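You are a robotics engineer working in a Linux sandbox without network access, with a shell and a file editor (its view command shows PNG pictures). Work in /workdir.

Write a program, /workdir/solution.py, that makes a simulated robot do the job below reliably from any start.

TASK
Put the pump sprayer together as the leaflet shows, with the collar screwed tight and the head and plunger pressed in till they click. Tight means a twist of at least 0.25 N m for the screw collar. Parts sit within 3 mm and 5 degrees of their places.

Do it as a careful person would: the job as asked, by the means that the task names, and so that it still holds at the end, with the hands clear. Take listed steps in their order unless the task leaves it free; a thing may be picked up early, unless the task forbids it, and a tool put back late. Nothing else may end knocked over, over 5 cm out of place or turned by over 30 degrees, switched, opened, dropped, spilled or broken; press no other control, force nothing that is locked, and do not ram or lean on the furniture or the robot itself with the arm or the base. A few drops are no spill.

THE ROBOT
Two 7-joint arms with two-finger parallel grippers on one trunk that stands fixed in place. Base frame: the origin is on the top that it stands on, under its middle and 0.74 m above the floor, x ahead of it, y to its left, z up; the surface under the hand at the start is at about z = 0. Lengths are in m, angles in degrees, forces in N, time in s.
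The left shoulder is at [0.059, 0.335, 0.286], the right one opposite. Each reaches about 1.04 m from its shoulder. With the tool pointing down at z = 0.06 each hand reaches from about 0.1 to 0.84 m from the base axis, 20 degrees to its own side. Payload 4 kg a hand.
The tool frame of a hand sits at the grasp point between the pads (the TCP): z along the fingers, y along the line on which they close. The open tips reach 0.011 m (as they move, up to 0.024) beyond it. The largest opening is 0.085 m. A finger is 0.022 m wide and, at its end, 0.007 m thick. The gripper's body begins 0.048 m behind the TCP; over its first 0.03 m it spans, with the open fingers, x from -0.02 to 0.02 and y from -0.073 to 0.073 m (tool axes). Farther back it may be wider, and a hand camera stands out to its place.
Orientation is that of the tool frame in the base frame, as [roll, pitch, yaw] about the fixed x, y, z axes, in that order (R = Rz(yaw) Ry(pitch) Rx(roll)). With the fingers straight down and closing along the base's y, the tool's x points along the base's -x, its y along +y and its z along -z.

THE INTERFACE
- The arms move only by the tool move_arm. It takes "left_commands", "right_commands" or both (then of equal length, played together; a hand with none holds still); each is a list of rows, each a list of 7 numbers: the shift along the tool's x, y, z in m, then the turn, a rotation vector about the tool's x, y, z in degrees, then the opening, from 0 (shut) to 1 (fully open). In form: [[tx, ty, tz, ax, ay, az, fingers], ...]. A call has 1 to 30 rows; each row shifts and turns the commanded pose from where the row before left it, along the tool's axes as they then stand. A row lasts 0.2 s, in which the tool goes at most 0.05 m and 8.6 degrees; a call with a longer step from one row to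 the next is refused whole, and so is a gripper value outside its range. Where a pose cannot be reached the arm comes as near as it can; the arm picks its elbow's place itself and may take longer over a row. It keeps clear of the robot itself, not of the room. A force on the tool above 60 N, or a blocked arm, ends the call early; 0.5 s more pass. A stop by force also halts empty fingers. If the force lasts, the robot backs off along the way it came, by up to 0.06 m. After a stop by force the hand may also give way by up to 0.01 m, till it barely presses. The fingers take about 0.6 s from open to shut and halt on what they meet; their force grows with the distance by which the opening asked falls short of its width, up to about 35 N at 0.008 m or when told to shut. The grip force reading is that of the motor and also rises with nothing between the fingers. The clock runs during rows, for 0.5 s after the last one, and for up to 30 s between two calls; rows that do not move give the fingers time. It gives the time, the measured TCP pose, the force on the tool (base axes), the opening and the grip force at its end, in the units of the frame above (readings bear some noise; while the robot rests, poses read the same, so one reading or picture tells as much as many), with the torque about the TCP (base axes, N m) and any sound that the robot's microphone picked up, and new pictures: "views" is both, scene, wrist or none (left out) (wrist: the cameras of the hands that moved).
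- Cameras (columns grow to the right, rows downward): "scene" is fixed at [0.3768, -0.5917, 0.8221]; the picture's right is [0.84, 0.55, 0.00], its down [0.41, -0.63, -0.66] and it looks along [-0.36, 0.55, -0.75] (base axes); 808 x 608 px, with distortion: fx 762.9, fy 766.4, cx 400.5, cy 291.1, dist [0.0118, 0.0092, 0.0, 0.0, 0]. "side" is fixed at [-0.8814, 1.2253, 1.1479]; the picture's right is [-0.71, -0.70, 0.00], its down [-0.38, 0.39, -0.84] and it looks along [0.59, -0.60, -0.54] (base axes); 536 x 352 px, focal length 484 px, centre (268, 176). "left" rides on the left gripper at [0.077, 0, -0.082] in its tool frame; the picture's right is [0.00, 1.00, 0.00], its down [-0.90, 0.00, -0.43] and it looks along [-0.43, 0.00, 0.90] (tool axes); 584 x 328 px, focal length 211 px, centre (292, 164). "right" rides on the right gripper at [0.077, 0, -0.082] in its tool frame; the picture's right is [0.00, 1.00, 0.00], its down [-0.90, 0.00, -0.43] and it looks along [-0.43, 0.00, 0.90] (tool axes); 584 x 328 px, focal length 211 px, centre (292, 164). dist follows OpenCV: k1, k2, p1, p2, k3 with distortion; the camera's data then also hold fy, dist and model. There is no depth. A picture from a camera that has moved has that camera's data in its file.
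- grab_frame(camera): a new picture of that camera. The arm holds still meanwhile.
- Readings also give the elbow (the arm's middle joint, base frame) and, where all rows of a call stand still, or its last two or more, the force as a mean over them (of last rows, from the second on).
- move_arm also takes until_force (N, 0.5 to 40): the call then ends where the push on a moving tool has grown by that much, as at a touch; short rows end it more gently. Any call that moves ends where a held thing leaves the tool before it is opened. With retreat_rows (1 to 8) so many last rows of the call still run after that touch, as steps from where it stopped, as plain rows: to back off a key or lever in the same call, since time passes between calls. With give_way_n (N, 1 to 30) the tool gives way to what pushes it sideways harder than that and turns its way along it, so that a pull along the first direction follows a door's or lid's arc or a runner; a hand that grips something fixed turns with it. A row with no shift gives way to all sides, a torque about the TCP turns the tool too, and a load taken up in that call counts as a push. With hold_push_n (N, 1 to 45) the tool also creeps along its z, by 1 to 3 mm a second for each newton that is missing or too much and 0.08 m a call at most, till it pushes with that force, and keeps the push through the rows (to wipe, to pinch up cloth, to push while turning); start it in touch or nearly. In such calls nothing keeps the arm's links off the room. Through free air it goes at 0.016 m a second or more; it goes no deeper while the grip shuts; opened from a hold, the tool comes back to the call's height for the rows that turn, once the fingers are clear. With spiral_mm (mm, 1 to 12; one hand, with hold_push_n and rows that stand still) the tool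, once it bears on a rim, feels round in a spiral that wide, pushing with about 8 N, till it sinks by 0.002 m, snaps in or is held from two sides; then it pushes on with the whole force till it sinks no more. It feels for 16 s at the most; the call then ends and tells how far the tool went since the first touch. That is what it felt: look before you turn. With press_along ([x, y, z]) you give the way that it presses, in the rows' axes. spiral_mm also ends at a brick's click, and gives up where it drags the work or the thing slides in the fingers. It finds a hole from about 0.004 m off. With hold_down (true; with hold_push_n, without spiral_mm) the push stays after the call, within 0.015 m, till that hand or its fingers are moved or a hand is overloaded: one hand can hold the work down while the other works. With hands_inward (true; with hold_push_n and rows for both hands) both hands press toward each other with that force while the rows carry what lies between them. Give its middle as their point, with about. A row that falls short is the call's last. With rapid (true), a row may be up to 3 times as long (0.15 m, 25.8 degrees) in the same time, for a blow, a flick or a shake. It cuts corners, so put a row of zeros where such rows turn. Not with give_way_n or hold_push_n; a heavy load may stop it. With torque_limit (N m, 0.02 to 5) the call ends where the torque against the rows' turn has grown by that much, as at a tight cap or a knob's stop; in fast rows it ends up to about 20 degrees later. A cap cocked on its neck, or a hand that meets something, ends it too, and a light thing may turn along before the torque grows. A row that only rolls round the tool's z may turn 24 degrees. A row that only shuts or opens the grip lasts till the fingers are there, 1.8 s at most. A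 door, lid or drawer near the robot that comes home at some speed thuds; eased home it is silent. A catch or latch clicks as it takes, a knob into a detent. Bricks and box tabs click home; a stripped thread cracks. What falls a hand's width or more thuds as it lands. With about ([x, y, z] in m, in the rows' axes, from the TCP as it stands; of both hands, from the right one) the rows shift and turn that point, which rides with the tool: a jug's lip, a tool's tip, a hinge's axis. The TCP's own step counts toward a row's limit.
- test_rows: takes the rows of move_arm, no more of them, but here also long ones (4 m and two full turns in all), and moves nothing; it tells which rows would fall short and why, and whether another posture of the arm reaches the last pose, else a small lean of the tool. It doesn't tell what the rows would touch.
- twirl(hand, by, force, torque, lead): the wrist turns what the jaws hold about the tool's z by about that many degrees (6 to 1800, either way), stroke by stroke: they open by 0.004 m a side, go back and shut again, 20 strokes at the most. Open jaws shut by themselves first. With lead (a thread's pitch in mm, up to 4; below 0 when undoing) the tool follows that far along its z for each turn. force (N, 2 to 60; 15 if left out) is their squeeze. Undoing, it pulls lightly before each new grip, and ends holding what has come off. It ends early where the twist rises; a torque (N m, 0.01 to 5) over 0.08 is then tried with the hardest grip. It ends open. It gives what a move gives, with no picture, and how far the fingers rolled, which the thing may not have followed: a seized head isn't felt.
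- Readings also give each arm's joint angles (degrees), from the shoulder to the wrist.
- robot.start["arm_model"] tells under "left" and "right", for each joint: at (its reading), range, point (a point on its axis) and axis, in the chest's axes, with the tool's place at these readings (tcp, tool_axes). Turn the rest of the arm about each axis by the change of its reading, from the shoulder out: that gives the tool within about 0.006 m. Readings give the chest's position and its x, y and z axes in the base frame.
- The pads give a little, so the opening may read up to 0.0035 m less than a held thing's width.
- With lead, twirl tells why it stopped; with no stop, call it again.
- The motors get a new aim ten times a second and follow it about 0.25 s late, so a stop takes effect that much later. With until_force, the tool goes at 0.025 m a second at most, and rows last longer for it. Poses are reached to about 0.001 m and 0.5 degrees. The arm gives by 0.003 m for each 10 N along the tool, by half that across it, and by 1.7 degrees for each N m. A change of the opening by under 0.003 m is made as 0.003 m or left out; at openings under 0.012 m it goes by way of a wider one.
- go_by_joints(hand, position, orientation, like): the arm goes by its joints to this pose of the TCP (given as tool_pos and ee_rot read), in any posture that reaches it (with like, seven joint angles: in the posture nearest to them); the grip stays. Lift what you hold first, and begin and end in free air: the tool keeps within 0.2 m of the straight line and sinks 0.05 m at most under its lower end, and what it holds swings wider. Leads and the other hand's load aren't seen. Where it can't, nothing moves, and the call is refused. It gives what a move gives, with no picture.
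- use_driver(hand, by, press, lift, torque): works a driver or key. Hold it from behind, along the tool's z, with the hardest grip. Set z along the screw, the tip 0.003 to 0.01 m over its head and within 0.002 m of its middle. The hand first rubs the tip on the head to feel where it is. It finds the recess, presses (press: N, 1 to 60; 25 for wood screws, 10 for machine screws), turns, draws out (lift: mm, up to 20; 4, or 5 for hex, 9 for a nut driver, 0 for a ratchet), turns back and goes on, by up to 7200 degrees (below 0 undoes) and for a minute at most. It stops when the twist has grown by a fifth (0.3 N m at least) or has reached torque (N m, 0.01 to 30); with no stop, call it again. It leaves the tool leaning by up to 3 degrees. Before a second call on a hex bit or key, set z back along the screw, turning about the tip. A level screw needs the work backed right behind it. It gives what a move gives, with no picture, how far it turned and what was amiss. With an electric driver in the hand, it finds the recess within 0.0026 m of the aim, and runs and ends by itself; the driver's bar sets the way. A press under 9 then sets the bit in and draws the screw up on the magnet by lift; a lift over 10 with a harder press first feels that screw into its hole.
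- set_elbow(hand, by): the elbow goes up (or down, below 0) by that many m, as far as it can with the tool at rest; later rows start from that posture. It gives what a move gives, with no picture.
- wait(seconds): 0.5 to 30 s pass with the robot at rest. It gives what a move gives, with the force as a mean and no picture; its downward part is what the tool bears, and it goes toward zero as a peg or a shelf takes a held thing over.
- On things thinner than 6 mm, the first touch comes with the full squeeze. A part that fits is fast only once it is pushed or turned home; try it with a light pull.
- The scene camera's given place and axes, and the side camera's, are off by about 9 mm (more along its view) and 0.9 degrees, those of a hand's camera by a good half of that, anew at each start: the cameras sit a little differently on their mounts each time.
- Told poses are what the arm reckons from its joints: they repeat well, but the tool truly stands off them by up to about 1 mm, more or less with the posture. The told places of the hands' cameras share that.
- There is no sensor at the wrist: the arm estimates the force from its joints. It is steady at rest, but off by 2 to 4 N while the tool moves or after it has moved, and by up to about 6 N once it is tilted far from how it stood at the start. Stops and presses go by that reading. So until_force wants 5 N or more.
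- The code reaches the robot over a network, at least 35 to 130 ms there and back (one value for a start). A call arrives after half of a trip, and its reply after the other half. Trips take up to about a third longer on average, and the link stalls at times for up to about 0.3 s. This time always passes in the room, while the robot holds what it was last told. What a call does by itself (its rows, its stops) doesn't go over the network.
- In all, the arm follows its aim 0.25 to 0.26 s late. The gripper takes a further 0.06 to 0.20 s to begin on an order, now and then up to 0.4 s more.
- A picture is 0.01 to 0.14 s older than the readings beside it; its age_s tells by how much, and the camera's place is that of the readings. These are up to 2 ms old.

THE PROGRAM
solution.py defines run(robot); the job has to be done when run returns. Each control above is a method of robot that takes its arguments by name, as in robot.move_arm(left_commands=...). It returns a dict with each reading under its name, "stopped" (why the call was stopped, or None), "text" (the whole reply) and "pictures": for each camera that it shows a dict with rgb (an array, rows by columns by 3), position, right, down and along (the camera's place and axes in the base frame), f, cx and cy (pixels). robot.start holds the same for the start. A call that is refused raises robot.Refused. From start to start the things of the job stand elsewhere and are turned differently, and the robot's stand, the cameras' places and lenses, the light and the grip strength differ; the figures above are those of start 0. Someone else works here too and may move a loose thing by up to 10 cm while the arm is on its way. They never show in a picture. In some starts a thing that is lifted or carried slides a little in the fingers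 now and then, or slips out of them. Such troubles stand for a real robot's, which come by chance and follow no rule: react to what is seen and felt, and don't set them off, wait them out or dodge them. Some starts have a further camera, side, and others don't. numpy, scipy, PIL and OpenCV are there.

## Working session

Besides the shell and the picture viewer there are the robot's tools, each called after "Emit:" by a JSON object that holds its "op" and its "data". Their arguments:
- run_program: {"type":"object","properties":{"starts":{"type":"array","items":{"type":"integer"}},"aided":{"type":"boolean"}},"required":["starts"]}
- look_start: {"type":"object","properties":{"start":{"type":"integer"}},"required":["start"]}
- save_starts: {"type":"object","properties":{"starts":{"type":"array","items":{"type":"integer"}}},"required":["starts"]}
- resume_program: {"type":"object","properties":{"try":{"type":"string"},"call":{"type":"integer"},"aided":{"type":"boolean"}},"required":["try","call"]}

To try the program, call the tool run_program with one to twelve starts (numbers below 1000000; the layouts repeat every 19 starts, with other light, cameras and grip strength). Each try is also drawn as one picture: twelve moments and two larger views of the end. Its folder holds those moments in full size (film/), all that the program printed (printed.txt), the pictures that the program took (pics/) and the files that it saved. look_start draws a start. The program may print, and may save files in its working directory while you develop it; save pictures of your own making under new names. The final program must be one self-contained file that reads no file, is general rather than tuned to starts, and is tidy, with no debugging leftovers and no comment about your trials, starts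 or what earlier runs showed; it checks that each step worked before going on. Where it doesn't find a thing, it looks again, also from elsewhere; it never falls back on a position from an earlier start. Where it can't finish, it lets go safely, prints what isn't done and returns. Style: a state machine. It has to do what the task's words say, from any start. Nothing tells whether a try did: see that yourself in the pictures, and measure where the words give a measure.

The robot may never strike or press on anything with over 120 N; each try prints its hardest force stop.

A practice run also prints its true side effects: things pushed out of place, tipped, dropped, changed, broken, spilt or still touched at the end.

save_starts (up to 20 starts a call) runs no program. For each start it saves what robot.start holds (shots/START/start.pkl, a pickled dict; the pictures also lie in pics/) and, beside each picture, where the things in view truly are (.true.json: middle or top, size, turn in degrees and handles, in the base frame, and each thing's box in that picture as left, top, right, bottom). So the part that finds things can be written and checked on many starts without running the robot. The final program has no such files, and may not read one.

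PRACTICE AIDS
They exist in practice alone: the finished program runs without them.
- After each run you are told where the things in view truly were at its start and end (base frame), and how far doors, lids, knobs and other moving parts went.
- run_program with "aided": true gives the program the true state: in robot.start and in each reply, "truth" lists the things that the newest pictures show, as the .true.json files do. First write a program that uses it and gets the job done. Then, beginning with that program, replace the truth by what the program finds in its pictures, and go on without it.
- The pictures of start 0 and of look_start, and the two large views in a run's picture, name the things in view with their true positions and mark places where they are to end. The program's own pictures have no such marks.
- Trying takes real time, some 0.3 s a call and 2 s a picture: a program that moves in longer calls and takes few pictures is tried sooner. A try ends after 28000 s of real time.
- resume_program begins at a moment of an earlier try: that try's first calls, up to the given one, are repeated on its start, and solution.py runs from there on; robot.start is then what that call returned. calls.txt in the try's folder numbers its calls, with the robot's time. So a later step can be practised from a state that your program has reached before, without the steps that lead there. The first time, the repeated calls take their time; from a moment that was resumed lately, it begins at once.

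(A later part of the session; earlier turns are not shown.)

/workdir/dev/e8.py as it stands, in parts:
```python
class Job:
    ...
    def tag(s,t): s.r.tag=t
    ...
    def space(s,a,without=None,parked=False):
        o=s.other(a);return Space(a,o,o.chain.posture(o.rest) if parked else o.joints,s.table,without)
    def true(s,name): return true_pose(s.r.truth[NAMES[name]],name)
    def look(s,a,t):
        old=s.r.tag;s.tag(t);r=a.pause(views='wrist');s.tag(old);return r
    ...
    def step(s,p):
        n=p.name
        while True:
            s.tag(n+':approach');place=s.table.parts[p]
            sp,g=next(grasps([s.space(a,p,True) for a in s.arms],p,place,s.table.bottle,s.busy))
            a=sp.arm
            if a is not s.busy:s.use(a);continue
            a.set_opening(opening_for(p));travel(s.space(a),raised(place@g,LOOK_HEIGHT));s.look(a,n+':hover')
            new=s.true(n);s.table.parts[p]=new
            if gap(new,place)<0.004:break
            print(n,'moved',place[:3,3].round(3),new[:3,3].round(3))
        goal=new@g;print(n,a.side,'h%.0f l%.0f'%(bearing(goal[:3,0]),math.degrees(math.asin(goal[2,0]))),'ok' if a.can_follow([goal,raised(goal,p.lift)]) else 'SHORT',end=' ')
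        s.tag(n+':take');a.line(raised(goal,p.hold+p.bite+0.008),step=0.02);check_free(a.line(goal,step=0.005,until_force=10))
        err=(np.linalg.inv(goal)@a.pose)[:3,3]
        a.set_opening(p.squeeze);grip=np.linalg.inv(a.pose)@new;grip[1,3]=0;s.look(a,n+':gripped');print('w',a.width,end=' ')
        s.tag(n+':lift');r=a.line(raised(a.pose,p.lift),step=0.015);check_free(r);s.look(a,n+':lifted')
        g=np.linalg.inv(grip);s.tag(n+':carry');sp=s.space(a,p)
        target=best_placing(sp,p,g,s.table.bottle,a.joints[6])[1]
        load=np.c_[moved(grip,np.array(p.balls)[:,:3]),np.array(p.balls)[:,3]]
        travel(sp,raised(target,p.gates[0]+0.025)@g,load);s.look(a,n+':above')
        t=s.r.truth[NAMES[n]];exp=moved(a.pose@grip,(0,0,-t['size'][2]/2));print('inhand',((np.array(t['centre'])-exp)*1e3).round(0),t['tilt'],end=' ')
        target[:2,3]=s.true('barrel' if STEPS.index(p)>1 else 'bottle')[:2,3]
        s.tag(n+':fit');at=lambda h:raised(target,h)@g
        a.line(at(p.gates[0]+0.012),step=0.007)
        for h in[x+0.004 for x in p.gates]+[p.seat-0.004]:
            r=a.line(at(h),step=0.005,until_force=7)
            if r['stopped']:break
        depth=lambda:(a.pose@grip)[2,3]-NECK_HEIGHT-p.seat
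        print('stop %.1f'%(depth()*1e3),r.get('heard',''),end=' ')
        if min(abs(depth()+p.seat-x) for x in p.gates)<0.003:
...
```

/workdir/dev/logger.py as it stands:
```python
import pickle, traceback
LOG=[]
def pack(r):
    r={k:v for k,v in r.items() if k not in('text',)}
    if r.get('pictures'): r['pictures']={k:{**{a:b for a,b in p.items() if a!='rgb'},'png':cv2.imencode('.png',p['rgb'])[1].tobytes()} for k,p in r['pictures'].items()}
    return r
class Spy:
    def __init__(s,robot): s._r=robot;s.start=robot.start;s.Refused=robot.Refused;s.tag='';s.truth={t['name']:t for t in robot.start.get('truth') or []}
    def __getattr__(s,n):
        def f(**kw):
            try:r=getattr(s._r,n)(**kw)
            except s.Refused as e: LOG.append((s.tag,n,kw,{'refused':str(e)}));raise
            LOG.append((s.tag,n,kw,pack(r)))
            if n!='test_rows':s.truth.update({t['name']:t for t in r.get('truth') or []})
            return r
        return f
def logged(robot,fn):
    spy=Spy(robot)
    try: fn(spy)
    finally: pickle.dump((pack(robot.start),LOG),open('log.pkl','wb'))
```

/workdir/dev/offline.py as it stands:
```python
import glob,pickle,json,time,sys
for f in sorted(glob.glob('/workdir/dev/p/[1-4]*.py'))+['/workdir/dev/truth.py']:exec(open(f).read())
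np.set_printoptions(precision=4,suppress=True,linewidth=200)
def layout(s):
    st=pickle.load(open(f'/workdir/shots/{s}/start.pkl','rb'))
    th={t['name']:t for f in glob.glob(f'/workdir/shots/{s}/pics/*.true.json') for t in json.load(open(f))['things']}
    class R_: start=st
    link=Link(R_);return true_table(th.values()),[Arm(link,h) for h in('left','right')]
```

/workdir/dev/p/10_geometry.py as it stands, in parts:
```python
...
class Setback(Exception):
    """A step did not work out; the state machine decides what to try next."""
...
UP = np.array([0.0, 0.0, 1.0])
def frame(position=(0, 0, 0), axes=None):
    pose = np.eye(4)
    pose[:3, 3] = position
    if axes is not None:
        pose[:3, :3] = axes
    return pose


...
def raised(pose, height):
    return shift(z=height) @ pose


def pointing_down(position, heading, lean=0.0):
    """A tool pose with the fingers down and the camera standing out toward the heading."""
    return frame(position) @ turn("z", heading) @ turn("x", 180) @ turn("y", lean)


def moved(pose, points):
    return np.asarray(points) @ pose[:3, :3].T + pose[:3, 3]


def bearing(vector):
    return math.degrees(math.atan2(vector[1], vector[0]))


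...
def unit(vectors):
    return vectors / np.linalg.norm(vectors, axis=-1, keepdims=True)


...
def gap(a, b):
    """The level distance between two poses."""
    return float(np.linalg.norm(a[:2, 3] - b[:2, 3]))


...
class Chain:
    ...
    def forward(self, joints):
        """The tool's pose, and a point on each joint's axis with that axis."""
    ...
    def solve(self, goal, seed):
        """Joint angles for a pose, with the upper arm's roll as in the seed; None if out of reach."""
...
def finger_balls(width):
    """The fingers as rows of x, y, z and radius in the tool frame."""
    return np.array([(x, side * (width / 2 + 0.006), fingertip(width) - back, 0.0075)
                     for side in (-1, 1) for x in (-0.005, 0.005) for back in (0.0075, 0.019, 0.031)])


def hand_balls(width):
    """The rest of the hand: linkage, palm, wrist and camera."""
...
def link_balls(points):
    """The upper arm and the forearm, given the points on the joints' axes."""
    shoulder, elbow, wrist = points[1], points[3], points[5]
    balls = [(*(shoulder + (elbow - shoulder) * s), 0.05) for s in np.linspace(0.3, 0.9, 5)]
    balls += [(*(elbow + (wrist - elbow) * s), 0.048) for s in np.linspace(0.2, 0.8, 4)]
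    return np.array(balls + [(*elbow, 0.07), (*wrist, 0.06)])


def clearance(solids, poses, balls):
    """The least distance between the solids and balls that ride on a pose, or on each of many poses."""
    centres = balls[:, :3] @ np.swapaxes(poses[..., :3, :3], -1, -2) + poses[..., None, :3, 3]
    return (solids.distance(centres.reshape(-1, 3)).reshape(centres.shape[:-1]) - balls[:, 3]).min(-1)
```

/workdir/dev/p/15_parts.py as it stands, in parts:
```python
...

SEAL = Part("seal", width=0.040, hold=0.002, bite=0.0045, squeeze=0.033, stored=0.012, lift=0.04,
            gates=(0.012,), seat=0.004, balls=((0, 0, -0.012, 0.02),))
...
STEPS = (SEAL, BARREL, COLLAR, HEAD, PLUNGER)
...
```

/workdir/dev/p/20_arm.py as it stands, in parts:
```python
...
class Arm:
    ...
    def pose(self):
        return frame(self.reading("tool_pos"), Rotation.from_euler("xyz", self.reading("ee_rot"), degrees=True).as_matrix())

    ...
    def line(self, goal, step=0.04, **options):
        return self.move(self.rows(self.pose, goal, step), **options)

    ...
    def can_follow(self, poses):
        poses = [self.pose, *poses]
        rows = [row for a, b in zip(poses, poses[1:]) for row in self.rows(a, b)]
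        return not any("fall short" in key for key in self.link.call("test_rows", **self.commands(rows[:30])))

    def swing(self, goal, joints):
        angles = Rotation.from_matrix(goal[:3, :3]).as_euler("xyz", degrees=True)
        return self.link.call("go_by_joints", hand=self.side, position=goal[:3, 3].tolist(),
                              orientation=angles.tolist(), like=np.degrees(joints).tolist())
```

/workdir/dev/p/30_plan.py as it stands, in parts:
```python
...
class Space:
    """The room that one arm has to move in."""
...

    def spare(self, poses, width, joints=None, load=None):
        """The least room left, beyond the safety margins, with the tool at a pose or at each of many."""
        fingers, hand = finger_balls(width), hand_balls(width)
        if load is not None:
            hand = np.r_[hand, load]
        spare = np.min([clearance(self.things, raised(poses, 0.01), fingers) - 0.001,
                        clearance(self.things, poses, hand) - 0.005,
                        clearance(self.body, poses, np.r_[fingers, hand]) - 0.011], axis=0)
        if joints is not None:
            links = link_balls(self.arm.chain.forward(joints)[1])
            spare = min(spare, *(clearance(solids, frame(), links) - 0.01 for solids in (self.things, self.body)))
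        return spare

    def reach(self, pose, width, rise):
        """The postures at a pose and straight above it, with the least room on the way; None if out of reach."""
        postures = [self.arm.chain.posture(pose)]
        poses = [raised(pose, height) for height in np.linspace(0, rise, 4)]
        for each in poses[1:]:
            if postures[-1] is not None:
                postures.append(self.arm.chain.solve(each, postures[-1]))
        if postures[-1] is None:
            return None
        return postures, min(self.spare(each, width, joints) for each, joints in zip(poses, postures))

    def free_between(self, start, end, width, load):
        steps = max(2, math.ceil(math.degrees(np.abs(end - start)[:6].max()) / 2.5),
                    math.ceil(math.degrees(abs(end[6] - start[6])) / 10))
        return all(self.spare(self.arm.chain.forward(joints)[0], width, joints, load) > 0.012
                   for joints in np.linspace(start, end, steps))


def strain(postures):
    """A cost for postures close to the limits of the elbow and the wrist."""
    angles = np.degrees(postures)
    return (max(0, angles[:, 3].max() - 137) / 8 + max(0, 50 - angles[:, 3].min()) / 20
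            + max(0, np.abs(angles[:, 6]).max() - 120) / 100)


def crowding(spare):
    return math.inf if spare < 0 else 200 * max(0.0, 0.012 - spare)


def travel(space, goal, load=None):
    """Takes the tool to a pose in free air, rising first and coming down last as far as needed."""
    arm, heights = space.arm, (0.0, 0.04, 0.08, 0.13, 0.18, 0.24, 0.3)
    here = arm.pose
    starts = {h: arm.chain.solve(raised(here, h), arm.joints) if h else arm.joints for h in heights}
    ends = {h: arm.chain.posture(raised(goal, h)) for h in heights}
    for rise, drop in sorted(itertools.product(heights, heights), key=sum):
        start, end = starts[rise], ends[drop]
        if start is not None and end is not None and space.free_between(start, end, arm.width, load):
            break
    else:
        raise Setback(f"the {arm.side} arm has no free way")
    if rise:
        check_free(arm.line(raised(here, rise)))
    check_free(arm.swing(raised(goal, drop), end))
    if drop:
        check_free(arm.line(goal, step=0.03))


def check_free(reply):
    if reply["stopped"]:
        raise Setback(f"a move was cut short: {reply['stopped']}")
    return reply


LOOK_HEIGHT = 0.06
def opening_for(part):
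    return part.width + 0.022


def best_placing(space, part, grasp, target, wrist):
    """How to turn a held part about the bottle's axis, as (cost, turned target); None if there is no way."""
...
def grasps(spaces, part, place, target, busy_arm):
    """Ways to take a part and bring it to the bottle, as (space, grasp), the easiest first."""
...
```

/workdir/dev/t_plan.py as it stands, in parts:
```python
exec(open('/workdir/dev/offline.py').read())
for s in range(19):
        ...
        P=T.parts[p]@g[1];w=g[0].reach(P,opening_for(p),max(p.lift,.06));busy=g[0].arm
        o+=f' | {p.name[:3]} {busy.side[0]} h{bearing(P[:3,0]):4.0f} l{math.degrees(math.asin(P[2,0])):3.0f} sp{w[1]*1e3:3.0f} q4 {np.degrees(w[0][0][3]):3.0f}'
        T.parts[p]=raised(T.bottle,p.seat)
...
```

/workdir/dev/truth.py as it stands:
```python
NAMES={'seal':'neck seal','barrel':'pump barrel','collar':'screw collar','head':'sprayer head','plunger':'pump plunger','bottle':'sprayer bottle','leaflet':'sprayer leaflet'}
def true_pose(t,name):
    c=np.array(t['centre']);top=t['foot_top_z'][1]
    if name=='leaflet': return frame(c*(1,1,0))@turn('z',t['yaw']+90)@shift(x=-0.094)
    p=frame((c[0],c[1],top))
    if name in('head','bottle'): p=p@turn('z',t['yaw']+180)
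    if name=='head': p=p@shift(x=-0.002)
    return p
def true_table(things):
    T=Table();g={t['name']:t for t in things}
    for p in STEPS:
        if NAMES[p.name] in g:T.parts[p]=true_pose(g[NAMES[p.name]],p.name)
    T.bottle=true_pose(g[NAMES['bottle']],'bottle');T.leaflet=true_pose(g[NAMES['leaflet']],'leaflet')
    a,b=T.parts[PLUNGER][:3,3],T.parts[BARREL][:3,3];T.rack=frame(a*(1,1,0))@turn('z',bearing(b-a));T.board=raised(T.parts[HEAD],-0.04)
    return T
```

View /workdir/v/a.png

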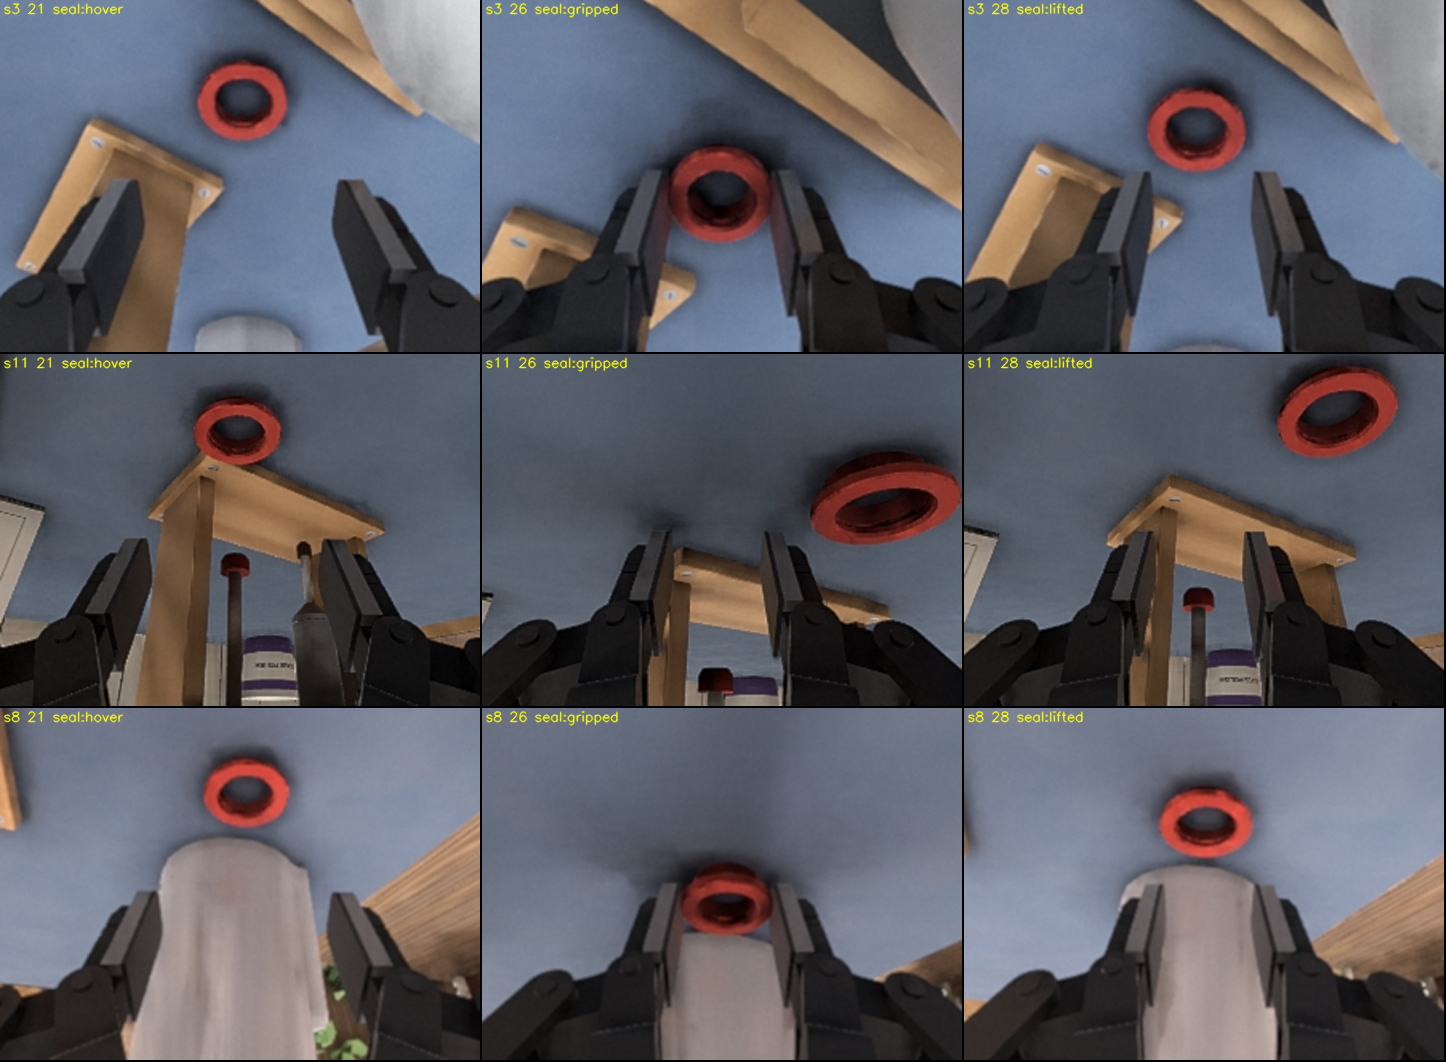

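```bash
cd /workdir/dev && python3 - <<'E'
s=open('p/30_plan.py').read()
a=s.index('    def spare(');b=s.index('    def reach(')
s=s[:a]+'''    def spare(self, poses, width, joints=None, load=None, caution=0.0):
        """The least room left, beyond the safety margins, with the tool at a pose or at each of many."""
        fingers, hand = finger_balls(width), hand_balls(width)
        if load is not None:
            hand = np.r_[hand, load]
        spare = np.min([clearance(self.things, raised(poses, 0.01), fingers) - 0.001 - 2 * caution,
                        clearance(self.things, poses, hand) - 0.005 - caution,
                        clearance(self.body, poses, np.r_[fingers, hand]) - 0.011], axis=0)
        if joints is not None:
            links = link_balls(self.arm.chain.forward(joints)[1])
            spare = min(spare, *(clearance(solids, frame(), links) - 0.01 for solids in (self.things, self.body)))
        return spare

'''+s[b:]
a=s.index('    def free_between(');b=s.index('def strain(')
s=s[:a]+'''    def free_between(self, start, end, width, load):
        steps = max(2, math.ceil(math.degrees(np.abs(end - start)[:6].max()) / 2),
                    math.ceil(math.degrees(abs(end[6] - start[6])) / 8))
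        return all(self.spare(self.arm.chain.forward(joints)[0], width, joints, load, caution=0.012) > 0
                   for joints in np.linspace(start, end, steps))

    def gateways(self, pose, joints, width, load):
        """Poses near this one that a straight move reaches, as (distance, pose, posture)."""
        inward = unit((np.array([0.25, 0.0, 0.0]) - pose[:3, 3]) * (1, 1, 0) + (1e-6, 0, 0))
        found = [(0.0, pose, joints)]
        for direction in (UP, -pose[:3, 2], unit(UP + inward)):
            posture = joints
            for distance in np.arange(0.02, 0.31, 0.02):
                gate = frame(direction * distance) @ pose
                posture = self.arm.chain.solve(gate, posture)
                if posture is None or (direction is not UP and self.spare(gate, width, posture, load) < 0):
                    break
                if round(distance * 100) % 6 == 4:
                    found.append((distance + 0.05 * (direction is not UP), gate, posture))
        return found

    def route(self, joints, goal, width, load):
        """A straight move out, a swing of the joints and a straight move in; None if there is none."""
        posture = self.arm.chain.posture(goal)
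        if posture is None:
            return None
        exits = self.gateways(self.arm.chain.forward(joints)[0], joints, width, load)
        entries = self.gateways(goal, posture, width, load)
        for out, into in sorted(itertools.product(exits, entries), key=lambda pair: pair[0][0] + pair[1][0]):
            if self.free_between(out[2], into[2], width, load):
                return out, into
        return None


'''+s[b:]
a=s.index('def travel(');b=s.index('def check_free(')
s=s[:a]+'''def travel(space, goal, load=None, detour=True):
    """Takes the tool to a pose in free air, clear of everything known."""
    arm = space.arm
    route = space.route(arm.joints, goal, arm.width, load)
    if route is None:
        if not detour:
            raise Setback(f"the {arm.side} arm has no free way")
        middle = np.array([0.25, 0.0, 0.38])
        travel(space, pointing_down(middle, bearing(middle - arm.chain.shoulder)), load, detour=False)
        return travel(space, goal, load, detour=False)
    (way_out, exit_pose, _), (way_in, entry_pose, posture) = route
    if way_out:
        check_free(arm.line(exit_pose))
    check_free(arm.swing(entry_pose, posture))
    if way_in:
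        check_free(arm.line(goal, step=0.03))


'''+s[b:]
open('p/30_plan.py','w').write(s)
s=open('p/15_parts.py').read()
s=s.replace('hold=0.002, bite=0.0045, squeeze=0.033','hold=0.003, bite=0.005, squeeze=0.0')
open('p/15_parts.py','w').write(s)
s=open('e8.py').read()
s=s.replace("""            if gap(new,place)<0.004:break
            print(n,'moved',place[:3,3].round(3),new[:3,3].round(3))
""","""            if gap(new,place)>0.004:print(n,'moved',place[:3,3].round(3),new[:3,3].round(3));continue
            goal=new@g;print(n,a.side,'h%.0f l%.0f'%(bearing(goal[:3,0]),math.degrees(math.asin(goal[2,0]))),'ok' if a.can_follow([goal,raised(goal,p.lift)]) else 'SHORT',end=' ')
            s.tag(n+':take');a.line(raised(goal,p.hold+p.bite+0.008),step=0.02);check_free(a.line(goal,step=0.005,until_force=10));s.look(a,n+':last')
            if gap(new,s.true(n))<0.003:break
            a.line(raised(a.pose,LOOK_HEIGHT));s.look(a,n+':gone');s.table.parts[p]=s.true(n);print('MOVED late',new[:3,3].round(3),s.true(n)[:3,3].round(3))
""")
a=s.index("        goal=new@g;print(n,a.side,'h%.0f",s.index('MOVED late'));b=s.index("        err=")
s=s[:a]+s[b:]
s=s.replace("        target[:2,3]=","        if np.linalg.norm(np.array(t['centre'])-exp)>0.03:raise Setback('lost')\n        target[:2,3]=")
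open('e8.py','w').write(s)
E
cat > t_route.py <<'E'
exec(open('/workdir/dev/offline.py').read())
for s in range(19):
    T,A=layout(s);busy=A[1];o=f'{s:2d}';t0=time.time()
    for p in STEPS:
        sp=[Space(a,b,b.chain.posture(b.rest),T,p) for a,b in(A,A[::-1])]
        S,g=next(grasps(sp,p,T.parts[p],T.bottle,busy),None);a=busy=S.arm;b=A[1-A.index(a)]
        q=a.chain.posture(pointing_down(T.bottle[:3,3]+(0,0,0.07+(0.05 if p is not SEAL else 0)),bearing(T.bottle[:3,3]-a.chain.shoulder)+120))
        P=T.parts[p]@g
        r=Space(a,b,b.chain.posture(b.rest),T).route(q,raised(P,LOOK_HEIGHT),opening_for(p),None)
        o+=f' | {p.name[:3]} '+('NONE' if r is None else '%.2f %.2f'%(r[0][0],r[1][0]))
        q=a.chain.posture(raised(P,p.lift));grip=np.linalg.inv(g);load=np.c_[moved(grip,np.array(p.balls)[:,:3]),np.array(p.balls)[:,3]]
        tg=best_placing(S,p,g,T.bottle,q[6])[1]
        r=S.route(q,raised(tg,p.gates[0]+0.025)@g,p.width,load)
        o+=' > '+('NONE' if r is None else '%.2f %.2f'%(r[0][0],r[1][0]))
        T.parts[p]=raised(T.bottle,p.seat)
    print(o,'%.1fs'%(time.time()-t0))
E
python3 t_route.py
```

```text
 0 | sea 0.00 0.00 > 0.00 0.04 | bar 0.00 0.00 > 0.04 0.00 | col 0.00 0.00 > 0.04 0.04 | hea 0.00 0.00 > 0.00 0.04 | plu 0.00 0.00 > 0.00 0.00 4.6s
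 1 | sea 0.00 0.04 > 0.00 0.04 | bar 0.00 0.00 > 0.04 0.04 | col 0.00 0.00 > 0.04 0.04 | hea 0.00 0.00 > 0.00 0.04 | plu 0.00 0.00 > 0.00 0.00 5.1s
 2 | sea 0.00 0.04 > 0.04 0.04 | bar 0.00 0.00 > 0.04 0.04 | col 0.00 0.04 > 0.04 0.04 | hea 0.00 0.00 > 0.00 0.04 | plu 0.00 0.00 > 0.00 0.00 3.9s
 3 | sea 0.00 0.10 > 0.10 0.04 | bar 0.00 0.00 > 0.04 0.04 | col 0.04 0.00 > 0.04 0.04 | hea 0.00 0.00 > 0.00 0.04 | plu 0.00 0.00 > 0.00 0.00 3.7s
 4 | sea 0.00 0.10 > 0.10 0.04 | bar 0.00 0.00 > 0.04 0.04 | col 0.00 0.00 > 0.04 0.04 | hea 0.00 0.00 > 0.00 0.04 | plu 0.00 0.00 > 0.00 0.00 2.9s
 5 | sea 0.00 0.04 > 0.00 0.04 | bar 0.00 0.00 > 0.04 0.04 | col 0.00 0.00 > 0.04 0.04 | hea 0.00 0.00 > 0.00 0.04 | plu 0.00 0.00 > 0.00 0.00 3.1s
 6 | sea 0.00 0.04 > 0.10 0.04 | bar 0.00 0.00 > 0.04 0.04 | col 0.00 0.00 > 0.04 0.04 | hea 0.00 0.00 > 0.00 0.04 | plu 0.00 0.00 > 0.00 0.00 3.4s
 7 | sea 0.00 0.10 > 0.10 0.04 | bar 0.00 0.00 > 0.04 0.04 | col 0.00 0.00 > 0.04 0.04 | hea 0.00 0.00 > 0.00 0.04 | plu 0.00 0.00 > 0.00 0.00 2.9s
 8 | sea 0.00 0.00 > 0.00 0.10 | bar 0.00 0.00 > 0.04 0.04 | col 0.00 0.00 > 0.04 0.04 | hea 0.00 0.00 > 0.00 0.04 | plu 0.00 0.00 > 0.00 0.00 3.1s
 9 | sea 0.00 0.10 > 0.10 0.04 | bar 0.00 0.00 > 0.04 0.04 | col 0.00 0.09 > 0.04 0.04 | hea 0.00 0.00 > 0.00 0.04 | plu 0.00 0.00 > 0.00 0.00 2.9s
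10 | sea 0.00 0.00 > 0.00 0.04 | bar 0.00 0.00 > 0.04 0.04 | col 0.00 0.00 > 0.04 0.04 | hea 0.00 0.00 > 0.00 0.04 | plu 0.00 0.00 > 0.00 0.00 2.9s
11 | sea 0.00 0.10 > 0.15 0.04 | bar 0.00 0.00 > 0.04 0.04 | col 0.04 0.04 > 0.04 0.10 | hea 0.00 0.00 > 0.00 0.04 | plu 0.00 0.00 > 0.00 0.00 2.9s
12 | sea 0.00 0.00 > 0.00 0.04 | bar 0.00 0.00 > 0.04 0.04 | col 0.00 0.00 > 0.04 0.04 | hea 0.00 0.00 > 0.00 0.04 | plu 0.00 0.00 > 0.00 0.00 2.8s
13 | sea 0.00 0.04 > 0.00 0.04 | bar 0.00 0.00 > 0.04 0.04 | col 0.00 0.00 > 0.04 0.04 | hea 0.00 0.00 > 0.00 0.04 | plu 0.00 0.00 > 0.00 0.00 3.2s
14 | sea 0.00 0.10 > 0.10 0.04 | bar 0.00 0.00 > 0.04 0.04 | col 0.00 0.00 > 0.04 0.04 | hea 0.00 0.00 > 0.00 0.04 | plu 0.00 0.00 > 0.00 0.00 3.2s
15 | sea 0.00 0.09 > 0.10 0.04 | bar 0.00 0.00 > 0.04 0.04 | col 0.00 0.00 > 0.04 0.04 | hea 0.00 0.00 > 0.00 0.04 | plu 0.00 0.00 > 0.00 0.00 2.9s
16 | sea 0.00 0.00 > 0.00 0.04 | bar 0.00 0.00 > 0.04 0.04 | col 0.00 0.09 > 0.04 0.04 | hea 0.00 0.00 > 0.00 0.04 | plu 0.00 0.00 > 0.00 0.00 3.7s
17 | sea 0.00 0.09 > 0.09 0.04 | bar 0.00 0.00 > 0.04 0.04 | col 0.00 0.00 > 0.04 0.04 | hea 0.00 0.00 > 0.00 0.04 | plu 0.00 0.00 > 0.00 0.00 4.8s
18 | sea 0.00 0.00 > 0.00 0.04 | bar 0.00 0.00 > 0.04 0.04 | col 0.00 0.00 > 0.04 0.04 | hea 0.00 0.00 > 0.00 0.04 | plu 0.00 0.00 > 0.00 0.00 5.2s
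```

```bash
cd /workdir && cat dev/p/[1-3]*.py dev/truth.py dev/logger.py dev/e8.py > solution.py
```

```text
(no output)
```

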